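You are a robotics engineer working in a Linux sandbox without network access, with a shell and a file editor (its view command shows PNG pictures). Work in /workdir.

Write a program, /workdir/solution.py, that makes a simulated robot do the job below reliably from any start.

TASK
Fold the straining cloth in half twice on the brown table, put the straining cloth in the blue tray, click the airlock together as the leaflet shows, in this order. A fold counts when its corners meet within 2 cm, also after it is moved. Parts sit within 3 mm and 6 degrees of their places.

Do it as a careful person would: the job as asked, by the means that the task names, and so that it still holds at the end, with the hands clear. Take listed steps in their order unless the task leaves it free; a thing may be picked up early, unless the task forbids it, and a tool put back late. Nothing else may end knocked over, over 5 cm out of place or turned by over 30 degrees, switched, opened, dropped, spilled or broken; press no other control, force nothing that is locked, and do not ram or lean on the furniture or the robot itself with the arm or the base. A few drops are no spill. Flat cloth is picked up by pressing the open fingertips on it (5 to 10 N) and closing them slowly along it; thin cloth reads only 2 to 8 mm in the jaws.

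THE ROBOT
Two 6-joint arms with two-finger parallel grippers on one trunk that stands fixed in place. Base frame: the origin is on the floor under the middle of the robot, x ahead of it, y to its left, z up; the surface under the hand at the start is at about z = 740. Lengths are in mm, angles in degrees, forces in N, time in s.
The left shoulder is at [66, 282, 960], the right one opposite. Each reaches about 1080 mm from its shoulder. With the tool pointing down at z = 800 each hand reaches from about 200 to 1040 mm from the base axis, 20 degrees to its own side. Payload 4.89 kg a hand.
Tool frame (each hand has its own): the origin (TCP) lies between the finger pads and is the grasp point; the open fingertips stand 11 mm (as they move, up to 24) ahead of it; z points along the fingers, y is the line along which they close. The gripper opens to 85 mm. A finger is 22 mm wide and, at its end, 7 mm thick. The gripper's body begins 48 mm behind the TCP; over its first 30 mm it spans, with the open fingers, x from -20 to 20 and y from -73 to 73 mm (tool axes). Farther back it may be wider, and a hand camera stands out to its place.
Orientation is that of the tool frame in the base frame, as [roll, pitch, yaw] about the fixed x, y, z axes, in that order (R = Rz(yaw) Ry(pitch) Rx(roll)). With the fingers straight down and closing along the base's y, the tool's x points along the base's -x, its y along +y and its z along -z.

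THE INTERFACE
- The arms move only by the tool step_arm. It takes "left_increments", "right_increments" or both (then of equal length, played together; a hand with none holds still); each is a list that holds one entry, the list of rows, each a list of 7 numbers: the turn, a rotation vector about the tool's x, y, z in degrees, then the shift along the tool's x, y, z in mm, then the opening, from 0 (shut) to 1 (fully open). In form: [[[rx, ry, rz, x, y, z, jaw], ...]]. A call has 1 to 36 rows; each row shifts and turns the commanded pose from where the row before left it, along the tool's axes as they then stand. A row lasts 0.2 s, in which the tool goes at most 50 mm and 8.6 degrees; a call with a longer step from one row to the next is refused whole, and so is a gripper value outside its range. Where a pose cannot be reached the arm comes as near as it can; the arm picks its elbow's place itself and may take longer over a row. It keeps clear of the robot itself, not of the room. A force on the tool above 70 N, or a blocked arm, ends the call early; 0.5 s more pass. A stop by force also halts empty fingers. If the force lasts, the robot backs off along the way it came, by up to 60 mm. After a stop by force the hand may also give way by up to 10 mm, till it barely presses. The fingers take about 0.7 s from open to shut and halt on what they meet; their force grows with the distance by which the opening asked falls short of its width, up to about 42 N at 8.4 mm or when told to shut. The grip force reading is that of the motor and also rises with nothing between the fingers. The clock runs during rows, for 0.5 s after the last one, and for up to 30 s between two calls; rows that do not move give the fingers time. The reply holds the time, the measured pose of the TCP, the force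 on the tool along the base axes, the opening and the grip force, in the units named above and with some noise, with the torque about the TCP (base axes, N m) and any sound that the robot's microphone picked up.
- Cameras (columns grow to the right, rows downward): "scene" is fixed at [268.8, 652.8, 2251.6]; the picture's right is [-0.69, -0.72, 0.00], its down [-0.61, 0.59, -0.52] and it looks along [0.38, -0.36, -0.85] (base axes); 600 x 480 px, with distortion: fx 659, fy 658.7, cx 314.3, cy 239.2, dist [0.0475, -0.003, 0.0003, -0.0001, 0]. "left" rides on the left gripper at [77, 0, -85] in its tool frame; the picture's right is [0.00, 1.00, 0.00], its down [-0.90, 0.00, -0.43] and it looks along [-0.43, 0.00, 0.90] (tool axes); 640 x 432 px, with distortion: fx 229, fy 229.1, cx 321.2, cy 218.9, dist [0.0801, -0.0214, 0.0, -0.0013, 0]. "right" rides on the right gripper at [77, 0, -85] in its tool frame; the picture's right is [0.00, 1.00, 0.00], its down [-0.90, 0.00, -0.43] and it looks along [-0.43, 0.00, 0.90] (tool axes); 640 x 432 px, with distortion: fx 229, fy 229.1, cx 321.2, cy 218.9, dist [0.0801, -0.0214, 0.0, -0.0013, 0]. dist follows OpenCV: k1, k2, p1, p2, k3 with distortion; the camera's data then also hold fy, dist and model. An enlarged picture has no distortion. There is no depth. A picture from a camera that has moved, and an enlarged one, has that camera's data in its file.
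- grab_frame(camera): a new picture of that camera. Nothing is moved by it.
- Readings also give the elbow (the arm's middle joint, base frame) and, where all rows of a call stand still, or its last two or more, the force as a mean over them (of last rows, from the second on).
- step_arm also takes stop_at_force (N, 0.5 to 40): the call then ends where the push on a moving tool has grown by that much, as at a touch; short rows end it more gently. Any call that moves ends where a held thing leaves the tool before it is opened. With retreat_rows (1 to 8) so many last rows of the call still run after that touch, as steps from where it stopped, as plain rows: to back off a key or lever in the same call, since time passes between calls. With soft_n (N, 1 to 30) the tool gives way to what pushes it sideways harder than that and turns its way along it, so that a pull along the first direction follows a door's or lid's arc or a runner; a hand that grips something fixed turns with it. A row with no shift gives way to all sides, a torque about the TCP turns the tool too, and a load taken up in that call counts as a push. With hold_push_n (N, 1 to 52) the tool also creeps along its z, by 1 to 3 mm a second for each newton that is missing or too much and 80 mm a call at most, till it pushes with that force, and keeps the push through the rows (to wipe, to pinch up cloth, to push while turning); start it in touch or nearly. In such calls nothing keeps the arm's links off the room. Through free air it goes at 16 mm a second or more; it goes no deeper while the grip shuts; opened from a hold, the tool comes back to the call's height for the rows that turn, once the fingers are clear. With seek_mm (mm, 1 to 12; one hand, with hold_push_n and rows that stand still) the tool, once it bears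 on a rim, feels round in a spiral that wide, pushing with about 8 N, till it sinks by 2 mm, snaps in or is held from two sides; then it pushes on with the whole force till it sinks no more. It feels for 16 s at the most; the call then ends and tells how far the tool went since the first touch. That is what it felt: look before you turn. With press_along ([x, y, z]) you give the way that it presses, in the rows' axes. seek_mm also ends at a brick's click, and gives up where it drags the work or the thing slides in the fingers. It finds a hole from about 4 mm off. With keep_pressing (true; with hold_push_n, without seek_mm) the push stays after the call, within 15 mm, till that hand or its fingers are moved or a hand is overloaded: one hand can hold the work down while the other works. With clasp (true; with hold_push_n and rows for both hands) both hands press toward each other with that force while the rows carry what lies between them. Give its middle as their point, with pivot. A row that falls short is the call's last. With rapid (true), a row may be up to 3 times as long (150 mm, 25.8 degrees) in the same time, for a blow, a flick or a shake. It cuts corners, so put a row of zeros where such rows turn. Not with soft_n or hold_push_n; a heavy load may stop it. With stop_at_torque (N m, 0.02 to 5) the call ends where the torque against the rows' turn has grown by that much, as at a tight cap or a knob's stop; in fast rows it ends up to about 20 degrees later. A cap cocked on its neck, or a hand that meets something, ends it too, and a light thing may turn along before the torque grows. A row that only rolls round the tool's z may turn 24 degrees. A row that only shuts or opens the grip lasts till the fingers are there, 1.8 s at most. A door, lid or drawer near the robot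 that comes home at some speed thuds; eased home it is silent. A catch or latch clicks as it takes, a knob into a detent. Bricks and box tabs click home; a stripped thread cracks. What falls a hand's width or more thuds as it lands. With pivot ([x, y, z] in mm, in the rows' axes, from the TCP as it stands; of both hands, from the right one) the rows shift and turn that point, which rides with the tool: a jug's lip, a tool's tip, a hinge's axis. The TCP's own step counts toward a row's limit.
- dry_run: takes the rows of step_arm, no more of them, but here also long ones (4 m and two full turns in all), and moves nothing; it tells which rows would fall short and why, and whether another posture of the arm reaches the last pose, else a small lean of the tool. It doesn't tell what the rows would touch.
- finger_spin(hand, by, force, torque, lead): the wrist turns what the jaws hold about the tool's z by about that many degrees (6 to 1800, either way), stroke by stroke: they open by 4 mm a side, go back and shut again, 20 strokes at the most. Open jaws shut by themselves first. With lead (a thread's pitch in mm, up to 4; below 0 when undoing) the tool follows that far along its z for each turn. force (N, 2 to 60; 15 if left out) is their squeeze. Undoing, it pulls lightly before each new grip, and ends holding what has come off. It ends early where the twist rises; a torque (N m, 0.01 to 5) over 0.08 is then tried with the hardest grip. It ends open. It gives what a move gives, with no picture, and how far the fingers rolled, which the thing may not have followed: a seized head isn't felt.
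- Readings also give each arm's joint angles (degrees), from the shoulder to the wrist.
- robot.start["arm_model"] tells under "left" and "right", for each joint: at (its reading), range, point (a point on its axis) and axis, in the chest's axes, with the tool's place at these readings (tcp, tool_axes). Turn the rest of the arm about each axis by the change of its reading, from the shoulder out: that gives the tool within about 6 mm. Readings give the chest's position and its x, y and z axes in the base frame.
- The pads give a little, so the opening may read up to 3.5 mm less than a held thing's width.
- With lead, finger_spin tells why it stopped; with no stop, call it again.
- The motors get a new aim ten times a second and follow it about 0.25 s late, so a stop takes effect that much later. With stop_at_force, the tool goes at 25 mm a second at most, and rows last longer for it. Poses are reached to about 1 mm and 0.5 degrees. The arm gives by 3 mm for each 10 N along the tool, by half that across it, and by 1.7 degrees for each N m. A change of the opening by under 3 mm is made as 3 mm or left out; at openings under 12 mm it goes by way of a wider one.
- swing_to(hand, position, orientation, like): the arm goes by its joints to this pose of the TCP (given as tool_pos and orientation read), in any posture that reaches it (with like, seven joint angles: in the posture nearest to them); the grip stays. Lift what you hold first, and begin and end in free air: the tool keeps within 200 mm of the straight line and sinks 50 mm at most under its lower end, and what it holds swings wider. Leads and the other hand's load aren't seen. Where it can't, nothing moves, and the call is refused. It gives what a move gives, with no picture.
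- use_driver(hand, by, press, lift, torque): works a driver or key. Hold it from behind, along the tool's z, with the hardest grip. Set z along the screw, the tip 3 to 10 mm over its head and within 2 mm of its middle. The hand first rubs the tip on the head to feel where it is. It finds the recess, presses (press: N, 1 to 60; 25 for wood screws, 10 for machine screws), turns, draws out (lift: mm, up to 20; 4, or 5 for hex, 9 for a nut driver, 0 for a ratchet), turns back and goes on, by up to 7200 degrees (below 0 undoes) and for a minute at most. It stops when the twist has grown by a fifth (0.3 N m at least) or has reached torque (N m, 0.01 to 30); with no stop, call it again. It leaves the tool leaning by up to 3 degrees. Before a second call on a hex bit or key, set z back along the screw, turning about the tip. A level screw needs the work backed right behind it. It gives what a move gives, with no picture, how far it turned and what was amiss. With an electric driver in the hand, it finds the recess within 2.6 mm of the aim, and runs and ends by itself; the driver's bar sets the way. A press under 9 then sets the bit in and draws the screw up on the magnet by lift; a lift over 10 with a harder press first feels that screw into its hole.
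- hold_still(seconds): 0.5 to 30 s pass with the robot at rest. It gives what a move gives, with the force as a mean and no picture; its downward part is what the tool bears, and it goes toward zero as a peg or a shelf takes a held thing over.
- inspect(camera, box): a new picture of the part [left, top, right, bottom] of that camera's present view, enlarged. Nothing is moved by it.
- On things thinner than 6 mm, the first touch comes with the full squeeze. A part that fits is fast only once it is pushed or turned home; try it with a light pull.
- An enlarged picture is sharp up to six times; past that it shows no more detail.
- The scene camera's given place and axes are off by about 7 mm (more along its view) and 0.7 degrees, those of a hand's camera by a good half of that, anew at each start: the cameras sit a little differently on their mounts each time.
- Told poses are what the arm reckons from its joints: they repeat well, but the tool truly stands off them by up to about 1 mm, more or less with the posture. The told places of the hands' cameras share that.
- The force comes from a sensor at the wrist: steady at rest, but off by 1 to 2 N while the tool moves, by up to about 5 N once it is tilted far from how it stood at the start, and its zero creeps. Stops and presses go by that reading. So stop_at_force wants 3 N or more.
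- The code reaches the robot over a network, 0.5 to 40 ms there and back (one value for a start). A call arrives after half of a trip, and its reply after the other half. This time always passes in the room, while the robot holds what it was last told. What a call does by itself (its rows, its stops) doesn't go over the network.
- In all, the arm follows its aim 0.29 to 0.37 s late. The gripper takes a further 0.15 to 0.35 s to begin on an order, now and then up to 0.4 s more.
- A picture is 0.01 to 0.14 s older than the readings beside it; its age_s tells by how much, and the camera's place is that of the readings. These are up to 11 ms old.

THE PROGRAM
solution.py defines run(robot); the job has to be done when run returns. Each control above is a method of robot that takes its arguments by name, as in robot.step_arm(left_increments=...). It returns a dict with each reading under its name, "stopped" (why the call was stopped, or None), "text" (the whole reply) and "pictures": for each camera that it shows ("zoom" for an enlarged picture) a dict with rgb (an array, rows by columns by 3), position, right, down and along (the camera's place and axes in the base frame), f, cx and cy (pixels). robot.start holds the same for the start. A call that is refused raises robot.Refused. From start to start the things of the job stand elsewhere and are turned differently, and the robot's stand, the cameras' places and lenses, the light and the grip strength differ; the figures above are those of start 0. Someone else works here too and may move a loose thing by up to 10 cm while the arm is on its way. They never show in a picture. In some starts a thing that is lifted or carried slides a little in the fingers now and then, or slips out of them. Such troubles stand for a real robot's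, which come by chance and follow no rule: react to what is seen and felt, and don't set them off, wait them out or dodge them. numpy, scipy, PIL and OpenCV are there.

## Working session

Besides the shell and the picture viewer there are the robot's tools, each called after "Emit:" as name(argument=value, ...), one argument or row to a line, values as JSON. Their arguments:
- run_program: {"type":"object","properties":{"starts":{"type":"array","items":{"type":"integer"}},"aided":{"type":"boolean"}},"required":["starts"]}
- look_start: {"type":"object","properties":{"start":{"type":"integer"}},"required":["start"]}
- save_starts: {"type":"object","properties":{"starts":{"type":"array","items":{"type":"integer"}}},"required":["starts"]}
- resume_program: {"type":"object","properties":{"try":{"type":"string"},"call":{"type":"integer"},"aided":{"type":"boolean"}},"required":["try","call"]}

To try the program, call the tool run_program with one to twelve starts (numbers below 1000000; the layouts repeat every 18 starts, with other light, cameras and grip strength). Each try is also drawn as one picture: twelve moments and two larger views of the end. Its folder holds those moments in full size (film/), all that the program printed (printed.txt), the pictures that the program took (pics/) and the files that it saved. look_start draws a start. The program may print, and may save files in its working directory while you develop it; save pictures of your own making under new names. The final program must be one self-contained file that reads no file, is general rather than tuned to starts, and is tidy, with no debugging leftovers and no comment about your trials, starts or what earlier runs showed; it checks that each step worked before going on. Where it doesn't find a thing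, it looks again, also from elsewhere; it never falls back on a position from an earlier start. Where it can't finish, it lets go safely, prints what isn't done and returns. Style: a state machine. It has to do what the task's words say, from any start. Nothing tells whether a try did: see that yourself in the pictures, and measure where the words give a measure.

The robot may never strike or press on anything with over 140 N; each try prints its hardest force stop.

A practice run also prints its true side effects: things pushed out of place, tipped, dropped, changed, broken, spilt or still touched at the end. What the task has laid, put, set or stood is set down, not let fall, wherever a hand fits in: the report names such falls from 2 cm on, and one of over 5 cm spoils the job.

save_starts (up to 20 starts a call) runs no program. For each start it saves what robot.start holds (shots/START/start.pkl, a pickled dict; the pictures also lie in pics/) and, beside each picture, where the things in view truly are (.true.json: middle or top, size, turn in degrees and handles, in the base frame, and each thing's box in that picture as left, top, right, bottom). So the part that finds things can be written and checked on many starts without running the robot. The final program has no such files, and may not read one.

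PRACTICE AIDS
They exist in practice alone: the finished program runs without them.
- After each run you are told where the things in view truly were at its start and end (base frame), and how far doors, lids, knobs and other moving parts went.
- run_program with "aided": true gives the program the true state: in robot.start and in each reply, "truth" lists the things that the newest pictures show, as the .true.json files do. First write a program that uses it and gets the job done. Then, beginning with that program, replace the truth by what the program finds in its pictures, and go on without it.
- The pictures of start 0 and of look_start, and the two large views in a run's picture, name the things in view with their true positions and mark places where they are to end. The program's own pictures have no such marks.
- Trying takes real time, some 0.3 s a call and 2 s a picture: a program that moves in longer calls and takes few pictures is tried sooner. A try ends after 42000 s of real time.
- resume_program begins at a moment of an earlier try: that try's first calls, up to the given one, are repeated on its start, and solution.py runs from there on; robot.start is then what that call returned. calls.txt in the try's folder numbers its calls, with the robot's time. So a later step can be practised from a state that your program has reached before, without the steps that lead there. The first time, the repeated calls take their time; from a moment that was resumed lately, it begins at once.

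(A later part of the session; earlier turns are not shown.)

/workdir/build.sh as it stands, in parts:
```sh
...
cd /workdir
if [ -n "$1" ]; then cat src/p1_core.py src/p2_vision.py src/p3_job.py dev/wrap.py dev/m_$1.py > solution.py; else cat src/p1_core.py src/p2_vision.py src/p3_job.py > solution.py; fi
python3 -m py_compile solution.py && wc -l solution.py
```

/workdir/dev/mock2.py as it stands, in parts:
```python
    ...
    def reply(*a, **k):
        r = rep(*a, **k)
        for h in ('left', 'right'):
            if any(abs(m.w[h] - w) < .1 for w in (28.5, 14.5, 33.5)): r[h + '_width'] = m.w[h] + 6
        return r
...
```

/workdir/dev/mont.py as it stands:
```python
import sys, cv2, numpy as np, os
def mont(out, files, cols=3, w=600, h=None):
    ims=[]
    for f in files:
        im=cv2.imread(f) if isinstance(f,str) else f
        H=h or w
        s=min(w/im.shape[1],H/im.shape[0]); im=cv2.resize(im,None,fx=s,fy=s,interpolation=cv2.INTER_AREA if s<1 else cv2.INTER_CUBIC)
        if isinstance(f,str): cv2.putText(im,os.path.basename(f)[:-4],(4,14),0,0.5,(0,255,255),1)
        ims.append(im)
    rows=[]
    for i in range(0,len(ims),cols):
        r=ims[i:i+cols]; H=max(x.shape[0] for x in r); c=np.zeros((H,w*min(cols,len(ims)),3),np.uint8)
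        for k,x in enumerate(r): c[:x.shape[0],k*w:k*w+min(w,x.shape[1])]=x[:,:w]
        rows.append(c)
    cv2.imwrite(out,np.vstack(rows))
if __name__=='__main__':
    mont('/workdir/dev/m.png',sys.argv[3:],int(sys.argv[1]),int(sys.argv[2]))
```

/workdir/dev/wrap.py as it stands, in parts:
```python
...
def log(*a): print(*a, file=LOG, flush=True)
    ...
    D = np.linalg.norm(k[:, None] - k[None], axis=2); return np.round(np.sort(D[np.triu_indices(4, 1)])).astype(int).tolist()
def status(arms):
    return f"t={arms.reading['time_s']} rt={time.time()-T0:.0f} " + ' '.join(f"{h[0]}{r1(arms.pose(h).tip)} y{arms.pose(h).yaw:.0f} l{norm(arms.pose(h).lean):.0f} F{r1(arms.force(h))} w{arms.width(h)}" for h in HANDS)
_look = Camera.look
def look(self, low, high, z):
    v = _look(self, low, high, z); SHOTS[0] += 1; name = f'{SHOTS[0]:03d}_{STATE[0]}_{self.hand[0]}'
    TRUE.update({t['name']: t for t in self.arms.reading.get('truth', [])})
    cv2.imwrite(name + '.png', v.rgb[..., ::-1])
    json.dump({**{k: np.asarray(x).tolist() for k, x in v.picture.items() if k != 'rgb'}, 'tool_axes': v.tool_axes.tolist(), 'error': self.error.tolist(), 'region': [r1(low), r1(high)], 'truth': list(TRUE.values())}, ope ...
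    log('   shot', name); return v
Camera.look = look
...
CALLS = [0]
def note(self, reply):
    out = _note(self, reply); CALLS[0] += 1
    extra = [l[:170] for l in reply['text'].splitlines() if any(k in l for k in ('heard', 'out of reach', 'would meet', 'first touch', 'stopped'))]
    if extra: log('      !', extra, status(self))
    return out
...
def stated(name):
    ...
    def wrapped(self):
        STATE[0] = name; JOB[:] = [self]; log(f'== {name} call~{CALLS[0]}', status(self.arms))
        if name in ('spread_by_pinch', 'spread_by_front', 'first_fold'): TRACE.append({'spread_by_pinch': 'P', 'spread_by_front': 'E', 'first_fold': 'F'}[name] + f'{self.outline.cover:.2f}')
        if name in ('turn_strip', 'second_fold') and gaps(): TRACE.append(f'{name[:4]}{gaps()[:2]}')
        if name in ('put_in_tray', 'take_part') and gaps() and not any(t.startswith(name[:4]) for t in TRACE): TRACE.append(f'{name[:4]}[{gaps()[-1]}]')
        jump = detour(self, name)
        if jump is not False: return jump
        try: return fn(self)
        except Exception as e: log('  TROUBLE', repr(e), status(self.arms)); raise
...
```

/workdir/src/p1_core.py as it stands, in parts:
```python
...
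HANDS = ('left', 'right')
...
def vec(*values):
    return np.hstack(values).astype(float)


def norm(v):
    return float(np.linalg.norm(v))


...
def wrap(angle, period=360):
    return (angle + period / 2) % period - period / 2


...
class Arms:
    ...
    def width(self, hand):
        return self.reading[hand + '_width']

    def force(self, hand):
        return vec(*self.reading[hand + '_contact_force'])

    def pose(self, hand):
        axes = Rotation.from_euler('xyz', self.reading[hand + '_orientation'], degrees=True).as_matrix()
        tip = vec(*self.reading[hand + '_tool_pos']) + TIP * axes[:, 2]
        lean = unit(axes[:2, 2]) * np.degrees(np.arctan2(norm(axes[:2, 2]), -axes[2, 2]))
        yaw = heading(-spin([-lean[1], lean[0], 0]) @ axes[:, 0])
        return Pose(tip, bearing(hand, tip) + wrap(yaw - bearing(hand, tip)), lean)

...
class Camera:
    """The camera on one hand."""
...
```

```bash
cd /workdir; for s in 252 253 260; do echo "#### $s"; grep -v "shot\|  touch False\|locate_tray" runs/014_start$s/log.txt | cut -c1-200 | sed -e 's/rt=[0-9]* //' | awk '/== take_part|== hand_over/{f=1} f' | head -70; done | cut -c1-170 | head -120
```

```text
#### 252
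== take_part call~80 t=129.1 l[639.9, 330.2, 990.5] y-20 l0 F[0.0, 0.0, 0.2] w85.2 r[818.2, -260.2, 1105.3] y0 l1 F[-0.1, 0.2, -0.3] w15.9
  locate chamber [797.3, 216.9] off [-0.7, -0.1] t=134.8 l[862.7, 196.7, 946.6] y-15 l0 F[0.1, -0.1, 0.4] w85.2 r[639.7, -400.3, 990.9] y-0 l0 F[0.3, 0.0, 0.4] w15.9
  take  t=142.9 l[797.5, 216.4, 822.5] y-15 l2 F[0.3, 0.0, -0.6] w33.5 r[639.7, -400.4, 990.9] y-0 l0 F[0.3, -0.2, 0.3] w15.9
== seat_part call~88 t=142.9 l[797.5, 216.4, 822.5] y-15 l2 F[0.3, 0.0, -0.6] w33.5 r[639.7, -400.4, 990.9] y-0 l0 F[0.3, -0.2, 0.3] w15.9
  locate jar [910.1, 337.6] off [-0.9, -1.4] t=150.0 l[956.1, 335.3, 972.4] y-5 l7 F[0.1, -0.4, 0.0] w33.5 r[639.9, -400.2, 990.8] y-0 l0 F[0.2, 0.0, 0.2] w15.9
      ! ["stopped in row 9 (left hand): the force on the tool changed by as much as was asked; the commanded pose now lies on the row's line, as far along as the tool got
  touch True t=154.5 l[910.9, 338.3, 887.4] y-5 l2 F[-0.1, 0.3, 0.9] w33.5 r[640.0, -400.1, 990.8] y-0 l0 F[-0.1, -0.2, 0.4] w15.9
== press_part call~100 t=157.1 l[910.8, 338.6, 932.2] y-5 l2 F[-0.1, -0.1, -0.5] w50.0 r[640.0, -400.0, 990.8] y-0 l0 F[-0.1, -0.1, 0.1] w15.9
      ! ["stopped in row 12 (left hand): the force on the tool changed by as much as was asked; the commanded pose now lies on the row's line, as far along as the tool go
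  touch True t=162.4 l[910.2, 337.9, 922.5] y-5 l0 F[0.3, 0.0, 2.2] w20.0 r[639.9, -400.1, 990.8] y-0 l0 F[-0.2, -0.2, 0.1] w15.9
      ! ['heard: snap'] t=165.1 l[910.1, 337.9, 921.1] y-5 l0 F[-2.1, 0.4, 24.2] w20.4 r[639.3, -400.3, 991.2] y-0 l0 F[-0.2, 0.0, -0.1] w15.9
  press 25 t=165.1 l[910.1, 337.9, 921.1] y-5 l0 F[-2.1, 0.4, 24.2] w20.4 r[639.3, -400.3, 991.2] y-0 l0 F[-0.2, 0.0, -0.1] w15.9
      ! ["stopped in row 3 (left hand): the force on the tool changed by as much as was asked; the commanded pose now lies on the row's line, as far along as the tool got
  touch True t=167.2 l[910.2, 338.1, 921.3] y-6 l0 F[-1.4, -1.0, 3.4] w19.6 r[639.9, -400.1, 990.8] y-0 l0 F[-0.1, -0.4, 0.3] w15.9
== take_part call~107 t=168.1 l[910.5, 338.3, 953.3] y-5 l0 F[-0.3, -0.2, -0.1] w19.6 r[640.0, -400.0, 990.8] y-0 l0 F[0.3, -0.3, 0.1] w15.9
== hand_over call~107 t=168.1 l[910.5, 338.3, 953.3] y-5 l0 F[-0.3, -0.2, -0.1] w19.6 r[640.0, -400.0, 990.8] y-0 l0 F[0.3, -0.3, 0.1] w15.9
  locate bell [904.7, -554.4] off [-1.3, 0.6] t=178.6 l[639.8, 330.4, 989.5] y-20 l0 F[0.1, 0.0, 0.4] w19.6 r[955.2, -563.6, 893.4] y-9 l8 F[0.3, 0.1, 0.5] w15.9
  take  t=186.1 l[639.8, 330.4, 989.5] y-20 l0 F[-0.1, -0.1, 0.1] w19.6 r[905.1, -554.1, 792.3] y-9 l0 F[0.1, -0.1, 0.3] w20.4
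  set_down  t=196.6 l[639.9, 330.5, 989.4] y-20 l0 F[-0.1, -0.3, 0.3] w19.6 r[637.9, -10.1, 795.5] y35 l0 F[-0.1, -0.1, 0.4] w35.6
== take_part call~123 t=196.6 l[639.9, 330.5, 989.4] y-20 l0 F[-0.1, -0.3, 0.3] w19.6 r[637.9, -10.1, 795.5] y35 l0 F[-0.1, -0.1, 0.4] w35.6
  locate bell [637.6, -10.1] off [-0.4, -1.1] t=204.2 l[698.8, -56.0, 893.4] y-37 l0 F[0.3, 0.0, 0.8] w19.6 r[641.7, -399.6, 990.6] y1 l0 F[0.2, 0.0, 0.1] w35.6
  take  t=211.1 l[637.1, -9.8, 802.1] y-37 l0 F[0.3, -0.1, -0.3] w20.8 r[641.7, -399.9, 990.5] y1 l0 F[-0.1, 0.5, 0.4] w35.6
== seat_part call~131 t=211.1 l[637.1, -9.8, 802.1] y-37 l0 F[0.3, -0.1, -0.3] w20.8 r[641.7, -399.9, 990.5] y1 l0 F[-0.1, 0.5, 0.4] w35.6
  locate jar [909.7, 337.9] off [-1.3, -1.1] t=216.0 l[955.7, 334.5, 972.8] y-5 l8 F[-0.1, -0.2, 0.1] w20.8 r[641.7, -400.0, 990.5] y0 l0 F[-0.2, -0.1, -0.1] w35.6
      ! ["stopped in row 13 (left hand): the force on the tool changed by as much as was asked; the commanded pose now lies on the row's line, as far along as the tool go
  touch True t=221.1 l[910.3, 338.1, 921.6] y-6 l0 F[0.2, -0.1, 1.3] w20.8 r[641.7, -400.0, 990.5] y0 l0 F[-0.1, -0.3, 0.2] w35.6
== press_part call~138 t=223.7 l[910.1, 338.2, 966.8] y-6 l0 F[0.3, 0.1, -0.3] w36.4 r[641.7, -399.9, 990.5] y1 l0 F[-0.2, -0.2, 0.2] w35.6
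      ! ["stopped in row 12 (left hand): the force on the tool changed by as much as was asked; the commanded pose now lies on the row's line, as far along as the tool go
  touch True t=229.1 l[909.3, 337.6, 922.9] y-5 l0 F[-0.1, -0.3, 1.7] w0.0 r[641.7, -400.0, 990.5] y0 l0 F[-0.3, -0.2, 0.3] w35.6
  press 12 t=231.8 l[909.4, 337.6, 922.8] y-5 l0 F[-0.6, -0.1, 11.1] w0.0 r[641.4, -400.1, 990.7] y1 l0 F[-0.2, -0.3, 0.2] w35.6
      ! ["stopped in row 4 (left hand): the force on the tool changed by as much as was asked; the commanded pose now lies on the row's line, as far along as the tool got
  touch True t=233.9 l[910.0, 338.1, 922.9] y-5 l0 F[0.3, -0.6, 1.7] w0.0 r[641.6, -400.0, 990.5] y0 l0 F[-0.3, -0.1, 0.3] w35.6
== take_part call~145 t=234.8 l[910.3, 338.2, 956.3] y-5 l1 F[0.5, -0.5, -0.5] w0.0 r[641.8, -399.9, 990.5] y1 l0 F[-0.3, -0.2, 0.5] w35.6
== hand_over call~145 t=234.8 l[910.3, 338.2, 956.3] y-5 l1 F[0.5, -0.5, -0.5] w0.0 r[641.8, -399.9, 990.5] y1 l0 F[-0.3, -0.2, 0.5] w35.6
  locate cap [969.0, -309.8] off [0.0, 0.2] t=244.7 l[639.2, 330.1, 991.4] y-20 l0 F[0.4, -0.1, 0.7] w0.0 r[997.4, -306.9, 877.4] y7 l13 F[-0.3, -0.1, 0.4] w35.6
  take  t=251.6 l[639.2, 330.1, 991.4] y-20 l0 F[0.4, -0.2, 0.3] w0.0 r[969.1, -309.6, 781.6] y7 l2 F[0.0, -0.3, -0.1] w40.0
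      ! ["stopped in row 5 (right hand): the force on the tool changed by as much as was asked; the commanded pose now lies on the row's line, as far along as the tool go
  touch True t=258.3 l[639.2, 330.1, 991.4] y-20 l0 F[0.5, -0.3, 0.6] w0.0 r[637.6, -9.4, 742.0] y36 l2 F[-0.4, -0.6, 0.7] w40.0
  set_down  t=260.8 l[639.2, 330.1, 991.4] y-20 l0 F[0.4, -0.1, 0.7] w0.0 r[637.2, -9.9, 787.1] y36 l2 F[-0.6, -0.5, 0.1] w54.8
== take_part call~161 t=260.8 l[639.2, 330.1, 991.4] y-20 l0 F[0.4, -0.1, 0.7] w0.0 r[637.2, -9.9, 787.1] y36 l2 F[-0.6, -0.5, 0.1] w54.8
  locate cap [635.7, -10.1] off [-1.3, -0.1] t=268.5 l[699.3, -56.1, 877.3] y-37 l0 F[0.0, -0.6, 0.7] w0.0 r[640.1, -400.0, 988.5] y-0 l0 F[-0.2, 0.0, 0.7] w54.8
  take  t=275.6 l[635.2, -9.9, 782.8] y-37 l0 F[0.3, 0.0, -0.1] w38.8 r[640.1, -400.0, 988.5] y-0 l0 F[-0.2, -0.1, 0.5] w54.8
== seat_part call~169 t=275.6 l[635.2, -9.9, 782.8] y-37 l0 F[0.3, 0.0, -0.1] w38.8 r[640.1, -400.0, 988.5] y-0 l0 F[-0.2, -0.1, 0.5] w54.8
  locate jar [909.6, 338.0] off [-1.4, -1.0] t=280.5 l[956.9, 331.8, 975.3] y-6 l7 F[0.0, -0.1, 0.0] w38.8 r[640.2, -399.9, 988.6] y-0 l0 F[-0.2, -0.3, 0.7] w54.8
      ! ["stopped in row 6 (left hand): the force on the tool changed by as much as was asked; the commanded pose now lies on the row's line, as far along as the tool got
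  touch True t=283.8 l[909.5, 338.0, 922.7] y-6 l0 F[0.7, 0.0, -0.1] w38.8 r[640.2, -400.0, 988.5] y-0 l0 F[0.2, -0.3, 0.6] w54.8
      ! ['the left tool went since the first touch: [-0.1, 5.3, 1.1]'] t=301.3 l[909.4, 343.1, 918.9] y-6 l0 F[-0.3, -5.5, 8.4] w38.8 r[639.9, -400.3, 988.6] y-0 l0 F[0.1
  press 12 t=301.3 l[909.4, 343.1, 918.9] y-6 l0 F[-0.3, -5.5, 8.4] w38.8 r[639.9, -400.3, 988.6] y-0 l0 F[0.1, -0.3, 0.5] w54.8
== press_part call~177 t=304.9 l[909.4, 345.6, 958.6] y-6 l0 F[0.1, -0.3, -0.4] w55.2 r[640.2, -400.0, 988.5] y-0 l0 F[0.1, -0.4, 0.5] w54.8
      ! ["stopped in row 12 (left hand): the force on the tool changed by as much as was asked; the commanded pose now lies on the row's line, as far along as the tool go
  touch True t=310.3 l[909.6, 337.2, 931.6] y-6 l0 F[0.0, -0.3, 1.9] w0.0 r[640.1, -400.1, 988.6] y-0 l0 F[0.1, -0.3, 0.4] w54.8
      ! ['heard: snap'] t=313.0 l[909.7, 337.3, 929.9] y-6 l0 F[-3.4, 0.3, 25.9] w0.0 r[639.2, -400.3, 989.0] y-0 l0 F[0.1, -0.2, 0.6] w54.8
  press 25 t=313.0 l[909.7, 337.3, 929.9] y-6 l0 F[-3.4, 0.3, 25.9] w0.0 r[639.2, -400.3, 989.0] y-0 l0 F[0.1, -0.2, 0.6] w54.8
      ! ["stopped in row 4 (left hand): the force on the tool changed by as much as was asked; the commanded pose now lies on the row's line, as far along as the tool got
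  touch True t=315.3 l[909.6, 337.3, 930.3] y-5 l0 F[-1.1, -0.3, 3.7] w0.0 r[639.9, -400.2, 988.5] y-0 l0 F[0.1, 0.0, 0.4] w54.8
== finish call~184 t=316.2 l[909.5, 338.7, 961.8] y-6 l0 F[0.0, 0.1, -0.2] w0.0 r[640.0, -400.1, 988.5] y-0 l0 F[-0.3, -0.1, 0.2] w54.8
TRACE take[214]
#### 253
== take_part call~91 t=139.9 l[639.6, 329.4, 990.2] y-20 l0 F[0.0, 0.1, -0.3] w85.2 r[819.5, -257.4, 1104.6] y0 l0 F[-0.8, 0.1, 0.0] w16.0
  locate chamber [808.8, 146.3] off [-0.2, -0.7] t=145.7 l[870.9, 127.0, 947.5] y-20 l0 F[-0.1, 0.1, -0.1] w85.2 r[640.6, -398.9, 989.9] y0 l0 F[-0.3, 0.2, 0.6] w16.0
  take  t=153.5 l[808.6, 146.0, 821.5] y-20 l0 F[-0.3, 0.1, -0.6] w33.7 r[640.6, -399.1, 989.9] y-0 l0 F[-1.0, 0.1, 0.2] w16.0
== seat_part call~99 t=153.5 l[808.6, 146.0, 821.5] y-20 l0 F[-0.3, 0.1, -0.6] w33.7 r[640.6, -399.1, 989.9] y-0 l0 F[-1.0, 0.1, 0.2] w16.0
  locate jar [866.8, 296.2] off [-0.2, -0.8] t=156.9 l[923.7, 287.7, 973.5] y-9 l5 F[-0.5, -0.3, 0.1] w33.7 r[640.6, -399.1, 989.9] y-0 l0 F[-0.8, 0.5, 0.6] w16.0
      ! ["stopped in row 9 (left hand): the force on the tool changed by as much as was asked; the commanded pose now lies on the row's line, as far along as the tool got
  touch True t=160.9 l[866.3, 296.6, 891.4] y-9 l0 F[0.5, 0.9, -0.2] w33.7 r[640.5, -399.1, 989.9] y-0 l0 F[-1.1, 0.2, 0.7] w16.0
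      ! ['the left tool went since the first touch: [-0.2, 3.7, -0.2]'] t=178.5 l[866.2, 299.9, 886.5] y-9 l1 F[-1.8, -6.3, 6.2] w33.7 r[640.3, -399.4, 989.9] y-0 l0 F[-1
  press 12 t=178.5 l[866.2, 299.9, 886.5] y-9 l1 F[-1.8, -6.3, 6.2] w33.7 r[640.3, -399.4, 989.9] y-0 l0 F[-1.0, 0.3, 0.8] w16.0
== press_part call~107 t=181.9 l[866.7, 303.1, 928.5] y-9 l0 F[-0.9, 0.1, -0.2] w49.6 r[640.5, -399.1, 989.9] y-0 l0 F[-1.2, 0.4, 0.7] w16.0
      ! ["stopped in row 12 (left hand): the force on the tool changed by as much as was asked; the commanded pose now lies on the row's line, as far along as the tool go
  touch True t=187.0 l[866.7, 296.0, 921.4] y-9 l0 F[-0.4, 0.2, 1.3] w20.1 r[640.5, -399.2, 989.9] y0 l0 F[-1.1, 0.1, 0.9] w16.0
  press 25 t=189.6 l[867.1, 295.7, 920.8] y-9 l0 F[-2.9, 0.2, 24.3] w20.4 r[639.7, -399.3, 990.2] y-0 l0 F[-1.1, 0.3, 0.8] w16.0
      ! ['heard: snap'] t=192.9 l[866.8, 295.6, 920.0] y-9 l1 F[-7.9, 0.7, 50.0] w19.6 r[638.9, -399.7, 990.9] y0 l0 F[-1.1, 0.5, 0.9] w16.0
  press 50 t=192.9 l[866.8, 295.6, 920.0] y-9 l1 F[-7.9, 0.7, 50.0] w19.6 r[638.9, -399.7, 990.9] y0 l0 F[-1.1, 0.5, 0.9] w16.0
      ! ["stopped in row 1 (left hand): the force on the tool changed by as much as was asked; the commanded pose now lies on the row's line, as far along as the tool got
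  touch True t=195.1 l[867.3, 296.1, 920.5] y-9 l0 F[-2.2, -1.0, 4.0] w18.0 r[640.4, -399.2, 990.0] y0 l0 F[-1.2, 0.2, 0.2] w16.0
== take_part call~115 t=196.5 l[866.1, 297.1, 952.1] y-9 l1 F[-0.1, -0.2, -0.4] w21.2 r[640.5, -399.2, 989.8] y0 l0 F[-0.8, 0.1, 0.5] w16.0
== hand_over call~115 t=196.5 l[866.1, 297.1, 952.1] y-9 l1 F[-0.1, -0.2, -0.4] w21.2 r[640.5, -399.2, 989.8] y0 l0 F[-0.8, 0.1, 0.5] w16.0
  locate bell [904.0, -555.1] off [-1.0, -1.1] t=206.7 l[640.6, 329.6, 989.2] y-20 l0 F[-0.3, 0.2, 0.3] w21.2 r[952.2, -573.1, 892.9] y-10 l8 F[-1.2, -0.1, -0.5] w16.0
  take  t=214.0 l[640.7, 329.4, 989.2] y-20 l0 F[-0.3, 0.1, 0.1] w21.2 r[903.7, -555.7, 791.5] y-9 l0 F[-1.1, 0.4, 0.0] w20.1
      ! ["stopped in row 5 (right hand): the force on the tool changed by as much as was asked; the commanded pose now lies on the row's line, as far along as the tool go
  touch True t=221.4 l[640.6, 329.4, 989.2] y-20 l0 F[-0.4, 0.3, 0.0] w21.2 r[660.4, -26.8, 754.6] y33 l0 F[-1.5, 0.2, 1.5] w20.1
  set_down  t=223.8 l[640.7, 329.5, 989.1] y-20 l0 F[-0.5, 0.2, -0.2] w21.2 r[660.5, -26.8, 799.3] y33 l0 F[-0.6, 0.3, 0.2] w36.0
== take_part call~131 t=223.8 l[640.7, 329.5, 989.1] y-20 l0 F[-0.5, 0.2, -0.2] w21.2 r[660.5, -26.8, 799.3] y33 l0 F[-0.6, 0.3, 0.2] w36.0
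  locate bell [659.6, -26.5] off [-0.4, -0.5] t=231.5 l[722.1, -72.8, 893.0] y-37 l0 F[-0.4, 0.2, 0.2] w21.2 r[640.7, -400.5, 989.0] y-0 l0 F[-1.6, -0.1, 0.8] w36.0
  take  t=238.4 l[659.9, -26.2, 803.1] y-36 l0 F[-0.2, 0.3, -0.3] w20.7 r[640.7, -400.6, 988.9] y-0 l0 F[-1.4, 0.5, 0.4] w36.0
== seat_part call~139 t=238.4 l[659.9, -26.2, 803.1] y-36 l0 F[-0.2, 0.3, -0.3] w20.7 r[640.7, -400.6, 988.9] y-0 l0 F[-1.4, 0.5, 0.4] w36.0
  locate jar [866.4, 296.0] off [-0.6, -1.0] t=243.1 l[924.6, 286.6, 972.3] y-9 l5 F[-0.6, 0.1, 0.4] w20.7 r[640.6, -400.8, 989.0] y-0 l0 F[-1.2, 0.4, 0.3] w36.0
      ! ["stopped in row 13 (left hand): the force on the tool changed by as much as was asked; the commanded pose now lies on the row's line, as far along as the tool go
  touch True t=247.9 l[866.3, 296.4, 920.2] y-9 l0 F[0.0, -0.3, 1.3] w20.1 r[640.6, -400.7, 989.0] y-0 l0 F[-1.0, 0.3, 0.5] w36.0
== press_part call~146 t=250.4 l[866.2, 296.5, 964.8] y-9 l0 F[0.1, 0.4, 0.0] w36.0 r[640.7, -400.6, 988.9] y-0 l0 F[-1.3, 0.4, 0.4] w36.0
      ! ["stopped in row 12 (left hand): the force on the tool changed by as much as was asked; the commanded pose now lies on the row's line, as far along as the tool go
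  touch True t=255.7 l[866.5, 296.1, 921.9] y-9 l0 F[-0.2, 0.0, 1.1] w0.0 r[640.7, -400.7, 989.0] y-0 l0 F[-1.1, 0.4, 0.3] w36.0
  press 12 t=258.3 l[866.5, 296.1, 921.7] y-9 l0 F[-1.6, 0.1, 12.7] w0.0 r[640.3, -400.7, 989.2] y-0 l0 F[-0.9, 0.5, 0.3] w36.0
      ! ["stopped in row 3 (left hand): the force on the tool changed by as much as was asked; the commanded pose now lies on the row's line, as far along as the tool got
  touch True t=260.3 l[866.4, 296.1, 921.9] y-9 l0 F[-0.1, 0.1, 1.0] w0.0 r[640.7, -400.7, 989.0] y-0 l0 F[-1.0, 0.4, 0.1] w36.0
== take_part call~153 t=261.1 l[866.0, 295.3, 957.1] y-8 l0 F[-0.2, 0.2, -0.1] w0.0 r[640.8, -400.6, 988.9] y-0 l0 F[-1.2, 0.7, 0.0] w36.0
== hand_over call~153 t=261.1 l[866.0, 295.3, 957.1] y-8 l0 F[-0.2, 0.2, -0.1] w0.0 r[640.8, -400.6, 988.9] y-0 l0 F[-1.2, 0.7, 0.0] w36.0
  locate cap [975.0, -554.3] off [0.0, -1.3] t=270.9 l[639.9, 330.3, 989.3] y-20 l0 F[-0.2, -0.2, 0.2] w0.0 r[994.2, -563.2, 878.8] y-9 l15 F[-2.1, 0.4, -0.9] w36.0
  TROUBLE Trouble('the cap was missed') t=276.8 l[639.9, 330.2, 989.3] y-20 l0 F[0.3, 0.0, -0.2] w0.0 r[976.7, -554.4, 742.3] y-8 l4 F[-2.0, 0.4, 0.2] w60.9
== hand_over call~167 t=282.4 l[640.0, 330.0, 990.1] y-20 l0 F[-0.2, 0.2, 0.3] w20.1 r[639.1, -399.7, 988.2] y-0 l0 F[-0.4, 0.8, 0.4] w60.9
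  locate cap [1021.5, -583.8] off [0.5, -1.8] t=290.4 l[640.1, 330.2, 990.3] y-20 l0 F[0.0, 0.1, 0.4] w20.1 r[1011.1, -587.4, 875.6] y-10 l16 F[-1.9, -0.2, -1.3] w60.9
  take  t=297.2 l[640.2, 330.1, 990.3] y-20 l0 F[0.0, 0.1, 0.3] w20.1 r[1024.9, -584.0, 783.0] y-10 l16 F[-2.3, -0.1, -1.5] w39.6
      ! ["stopped in row 5 (right hand): the force on the tool changed by as much as was asked; the commanded pose now lies on the row's line, as far along as the tool go
  touch True t=305.2 l[640.2, 330.2, 990.3] y-20 l0 F[-0.1, -0.5, 0.0] w20.1 r[663.3, -24.7, 744.8] y33 l16 F[-2.7, 0.9, -0.4] w39.6
  set_down  t=307.6 l[640.2, 330.1, 990.3] y-20 l0 F[0.0, 0.0, 0.1] w20.1 r[663.1, -25.0, 789.0] y33 l16 F[-2.4, 0.6, -0.9] w54.7
== take_part call~182 t=307.6 l[640.2, 330.1, 990.3] y-20 l0 F[0.0, 0.0, 0.1] w20.1 r[663.1, -25.0, 789.0] y33 l16 F[-2.4, 0.6, -0.9] w54.7
  locate cap [659.0, -27.3] off [0.0, -0.3] t=315.3 l[722.8, -72.2, 877.0] y-37 l0 F[0.2, 0.5, 0.8] w20.1 r[641.8, -399.8, 989.2] y0 l0 F[-1.0, 0.4, -0.1] w54.7
  take  t=322.1 l[659.4, -27.4, 783.6] y-37 l0 F[-0.4, 0.0, -0.2] w38.8 r[641.8, -400.3, 989.2] y0 l0 F[-1.6, 0.6, 0.7] w54.7
== seat_part call~190 t=322.1 l[659.4, -27.4, 783.6] y-37 l0 F[-0.4, 0.0, -0.2] w38.8 r[641.8, -400.3, 989.2] y0 l0 F[-1.6, 0.6, 0.7] w54.7
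  locate jar [866.3, 296.2] off [-0.7, -0.8] t=326.8 l[921.7, 288.6, 971.5] y-9 l5 F[-0.5, -0.5, 0.7] w38.8 r[642.0, -400.1, 989.2] y0 l0 F[-1.0, 0.4, 0.2] w54.7
== press_part call~197 t=332.8 l[866.6, 297.1, 959.9] y-8 l0 F[-0.4, 0.0, 0.2] w55.3 r[641.8, -400.2, 989.2] y0 l0 F[-1.1, 0.5, 0.2] w54.7
      ! ["stopped in row 12 (left hand): the force on the tool changed by as much as was asked; the commanded pose now lies on the row's line, as far along as the tool go
  touch True t=337.9 l[866.4, 295.9, 930.0] y-9 l0 F[-0.5, -0.1, 1.3] w0.0 r[641.8, -400.3, 989.2] y0 l0 F[-0.9, 0.3, 0.2] w54.7
      ! ['heard: snap'] t=340.5 l[866.5, 295.9, 928.2] y-9 l0 F[-3.8, 0.3, 26.0] w0.0 r[641.2, -400.4, 989.6] y0 l0 F[-1.1, 0.5, 0.2] w54.7
  press 25 t=340.5 l[866.5, 295.9, 928.2] y-9 l0 F[-3.8, 0.3, 26.0] w0.0 r[641.2, -400.4, 989.6] y0 l0 F[-1.1, 0.5, 0.2] w54.7
      ! ["stopped in row 3 (left hand): the force on the tool changed by as much as was asked; the commanded pose now lies on the row's line, as far along as the tool got
  touch True t=342.5 l[866.4, 295.9, 928.7] y-8 l0 F[-0.2, -0.5, 3.8] w0.0 r[641.7, -400.6, 989.3] y0 l0 F[-1.5, 0.3, 0.4] w54.7
== finish call~204 t=343.3 l[866.3, 296.0, 962.0] y-9 l0 F[-0.4, 0.1, 0.0] w0.0 r[641.9, -400.5, 989.2] y0 l0 F[-1.2, 0.5, 0.5] w54.7
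TRACE take[214]
```

```bash
cd /workdir; python3 - <<'E'
p='dev/wrap.py'; s=open(p).read()
a=s.index('def status(arms):'); b=s.index('_look = Camera.look')
s=s[:a]+'''LAST = {}
def status(arms):
    out = f"t{arms.reading['time_s']:.0f}"
    for h in HANDS:
        p = arms.pose(h); now = vec(p.tip, arms.width(h))
        if h not in LAST or norm(now - LAST[h]) > 1.8 or norm(arms.force(h)) > 4:
            out += f" {h[0]}({p.tip[0]:.0f},{p.tip[1]:.0f},{p.tip[2]:.1f}) w{arms.width(h)}" + (f" F{np.round(arms.force(h)).astype(int).tolist()}" if norm(arms.force(h)) > 4 else ''); LAST[h] = now
    return out
'''+s[b:]
s=s.replace("""extra = [l[:170] for l in reply['text'].splitlines() if any(k in l for k in ('heard', 'out of reach', 'would meet', 'first touch', 'stopped'))]
    if extra: log('      !', extra, status(self))""","""extra = [l[:150] for l in reply['text'].splitlines() if any(k in l for k in ('heard', 'out of reach', 'would meet', 'first touch', 'stopped')) and 'as much as was asked' not in l]
    if extra: log('      !', *extra)""")
s=s.replace("log('   shot', name); return v","log('   shot', name[:3]); return v").replace("f'== {name} call~{CALLS[0]}'","f'== {name} c{CALLS[0]} rt{time.time()-T0:.0f}'")
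open(p,'w').write(s)
E
for s in 260 262; do echo "#### $s"; grep -v "  touch False\|locate_tray\|!" runs/014_start$s/log.txt | grep -B7 -A12 "cap was missed" | sed -e 's/rt=[0-9]* //; s/ r\[.*//' | cut -c1-150; done; grep -h "calibrate\|locate_tray" runs/014_start26[0-2]/log.txt | cut -c1-110; python3 dev/mont.py 3 420 runs/014_start262/$(cd runs/014_start262; ls *take_part_l.png | sed -n 4p) runs/014_start262/$(cd runs/014_start262; ls *take_part_l.png | sed -n 5p) runs/014_start262/$(cd runs/014_start262; ls *take_part_l.png | sed -n 6p)
```

```text
#### 260
  locate cap [1003.6, -281.9] off [1.6, 0.1] t=239.8 l[640.4, 329.8, 989.5] y-20 l0 F[0.3, 0.1, -0.7] w0.0
  take  t=247.0 l[640.3, 329.8, 989.5] y-20 l0 F[0.7, 0.1, -0.2] w0.0
  touch True t=253.6 l[640.3, 329.8, 989.6] y-20 l0 F[0.1, 0.4, -0.4] w0.0
  set_down  t=256.3 l[640.3, 329.8, 989.6] y-20 l0 F[0.4, 0.3, -0.1] w0.0
== take_part call~156 t=256.3 l[640.3, 329.8, 989.6] y-20 l0 F[0.4, 0.3, -0.1] w0.0
   shot 029_take_part_l
  locate cap [634.3, -36.1] off [-0.7, -1.1] t=264.0 l[696.3, -82.4, 877.1] y-38 l0 F[0.4, 0.2, -0.3] w0.0
  TROUBLE Trouble('the cap was missed') t=270.1 l[634.9, -36.2, 743.1] y-39 l0 F[0.2, 0.2, -0.4] w61.6
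== take_part call~167 t=275.6 l[639.1, 330.5, 990.0] y-20 l0 F[0.5, -0.1, -0.5] w61.6
   shot 030_take_part_l
   shot 031_take_part_l
   shot 032_take_part_l
   shot 033_take_part_l
   shot 034_take_part_l
  locate cap [633.6, 16.0] off [-0.4, -1.0] t=288.6 l[709.6, 31.1, 876.5] y10 l0 F[0.3, 0.3, 0.2] w61.6
  take  t=296.2 l[633.7, 16.2, 783.1] y-36 l0 F[0.9, -0.1, -0.4] w39.1
== seat_part call~184 t=296.2 l[633.7, 16.2, 783.1] y-36 l0 F[0.9, -0.1, -0.4] w39.1
   shot 035_seat_part_l
  locate jar [890.5, 162.0] off [-1.5, -1.0] t=300.5 l[925.3, 149.8, 974.6] y-17 l10 F[0.8, -0.1, -0.1] w39.1
== press_part call~191 t=306.4 l[890.7, 162.0, 960.3] y-17 l2 F[0.7, -0.2, -0.5] w55.7
#### 262
  locate cap [994.5, -288.9] off [1.5, 1.1] t=236.9 l[639.9, 330.0, 989.1] y-20 l0 F[0.1, -0.1, 0.6] w0.0
  take  t=244.1 l[639.9, 329.9, 989.0] y-20 l0 F[-0.1, 0.3, 1.3] w0.0
  touch True t=250.9 l[639.9, 330.0, 989.1] y-20 l0 F[-0.5, -0.4, 0.8] w0.0
  set_down  t=253.3 l[639.9, 330.0, 989.1] y-20 l0 F[-0.1, -0.5, 0.8] w0.0
== take_part call~157 t=253.3 l[639.9, 330.0, 989.1] y-20 l0 F[-0.1, -0.5, 0.8] w0.0
   shot 029_take_part_l
  locate cap [635.7, -12.7] off [-0.3, 1.3] t=260.8 l[698.3, -57.7, 877.0] y-37 l0 F[0.6, -0.8, 0.6] w0.0
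  TROUBLE Trouble('the cap was missed') t=267.0 l[636.3, -12.8, 744.2] y-37 l6 F[0.5, 0.3, 0.4] w61.4
== take_part call~168 t=272.1 l[638.7, 329.0, 991.4] y-20 l0 F[1.1, 0.3, 0.5] w61.4
   shot 030_take_part_l
   shot 031_take_part_l
   shot 032_take_part_l
   shot 033_take_part_l
   shot 034_take_part_l
   shot 035_take_part_l
   shot 036_take_part_l
  TROUBLE Trouble('the cap is not where it was') t=289.6 l[646.4, -88.1, 877.3] y-82 l0 F[0.6, -0.1, 1.6] w61.4
== take_part call~188 t=294.6 l[640.8, 329.9, 990.0] y-20 l0 F[-0.4, -0.7, 0.3] w61.4
   shot 037_take_part_l
   shot 038_take_part_l
  calibrate [-1.1, -1.2, -1.0, 0.0, -0.0, 0.0] t=19.3 rt=54 l[904.4, 241.5, 947.6] y73 l3 F[0.4, -0.2, 0.1] w8
  calibrate [0.4, 1.4, 0.2, -0.1, 0.0, -0.0] t=49.5 rt=126 l[640.4, 330.1, 990.0] y-20 l0 F[0.6, 0.0, -0.3] w8
  locate_tray [785.7, -300.0] 9.7 true [(None, -80.0), ([784.0, -301.0, 751.0], -80.0)] t=55.5 rt=141 l[640.4,
  locate_tray [785.6, -300.5] 9.4 true [(None, -80.0), ([784.0, -301.0, 751.0], -80.0)] t=62.9 rt=162 l[640.2,
  locate_tray [723.0, -467.7] 0.5 true [(None, -90.0), ([722.0, -468.0, 751.0], -90.0)] t=82.9 rt=215 l[640.1,
  locate_tray [723.0, -467.5] 0.0 true [(None, -90.0), ([722.0, -468.0, 751.0], -90.0)] t=108.5 rt=291 l[640.1
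  locate_tray [787.5, -302.7] 9.3 true [(None, -81.0), ([786.0, -303.0, 751.0], -81.0)] t=128.5 rt=343 l[640.1
  calibrate [2.4, 0.1, 0.0, -0.0, 0.1, 0.0] t=20.0 rt=54 l[763.6, 219.9, 948.3] y68 l0 F[-0.5, 0.0, 0.1] w85.0
  calibrate [-2.2, 0.1, 1.7, -0.0, -0.1, -0.0] t=48.6 rt=128 l[639.5, 328.6, 990.0] y-20 l0 F[0.2, 0.2, 0.0] w
  locate_tray [775.0, -298.3] 2.1 true [(None, -88.0), ([773.0, -298.0, 751.0], -88.0)] t=54.8 rt=142 l[639.5,
  locate_tray [775.0, -298.3] 2.1 true [(None, -88.0), ([773.0, -298.0, 751.0], -88.0)] t=57.1 rt=149 l[639.5,
  locate_tray [789.0, -466.1] 0.5 true [(None, -90.0), ([786.0, -466.0, 751.0], -90.0)] t=76.4 rt=201 l[639.5,
  locate_tray [789.3, -466.7] 0.7 true [(None, -90.0), ([786.0, -466.0, 751.0], -90.0)] t=103.3 rt=283 l[639.5
  locate_tray [777.3, -302.4] 2.1 true [(None, -88.0), ([775.0, -302.0, 751.0], -88.0)] t=122.5 rt=340 l[639.4
  calibrate [2.2, 4.3, -0.7, -0.1, 0.1, -0.0] t=19.6 rt=55 l[944.2, 333.6, 947.7] y80 l5 F[0.2, -0.3, -0.2] w8
  calibrate [-1.2, 2.5, 0.4, -0.1, -0.1, -0.0] t=48.3 rt=125 l[640.1, 330.5, 990.6] y-20 l0 F[0.4, -0.2, 0.4] 
  locate_tray [764.4, -291.6] 4.4 true [(None, -85.0), ([763.0, -295.0, 751.0], -85.0)] t=54.4 rt=140 l[640.1,
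  locate_tray [764.2, -291.3] 4.3 true [(None, -85.0), ([763.0, -295.0, 751.0], -85.0)] t=61.9 rt=163 l[639.9,
  locate_tray [724.0, -466.0] 0.0 true [(None, -90.0), ([722.0, -472.0, 751.0], -90.0)] t=81.2 rt=214 l[640.1,
  locate_tray [723.5, -465.5] 0.0 true [(None, -90.0), ([722.0, -472.0, 751.0], -90.0)] t=106.1 rt=286 l[640.2
  locate_tray [766.9, -298.2] 3.9 true [(None, -86.0), ([766.0, -302.0, 751.0], -86.0)] t=125.2 rt=343 l[640.2
```

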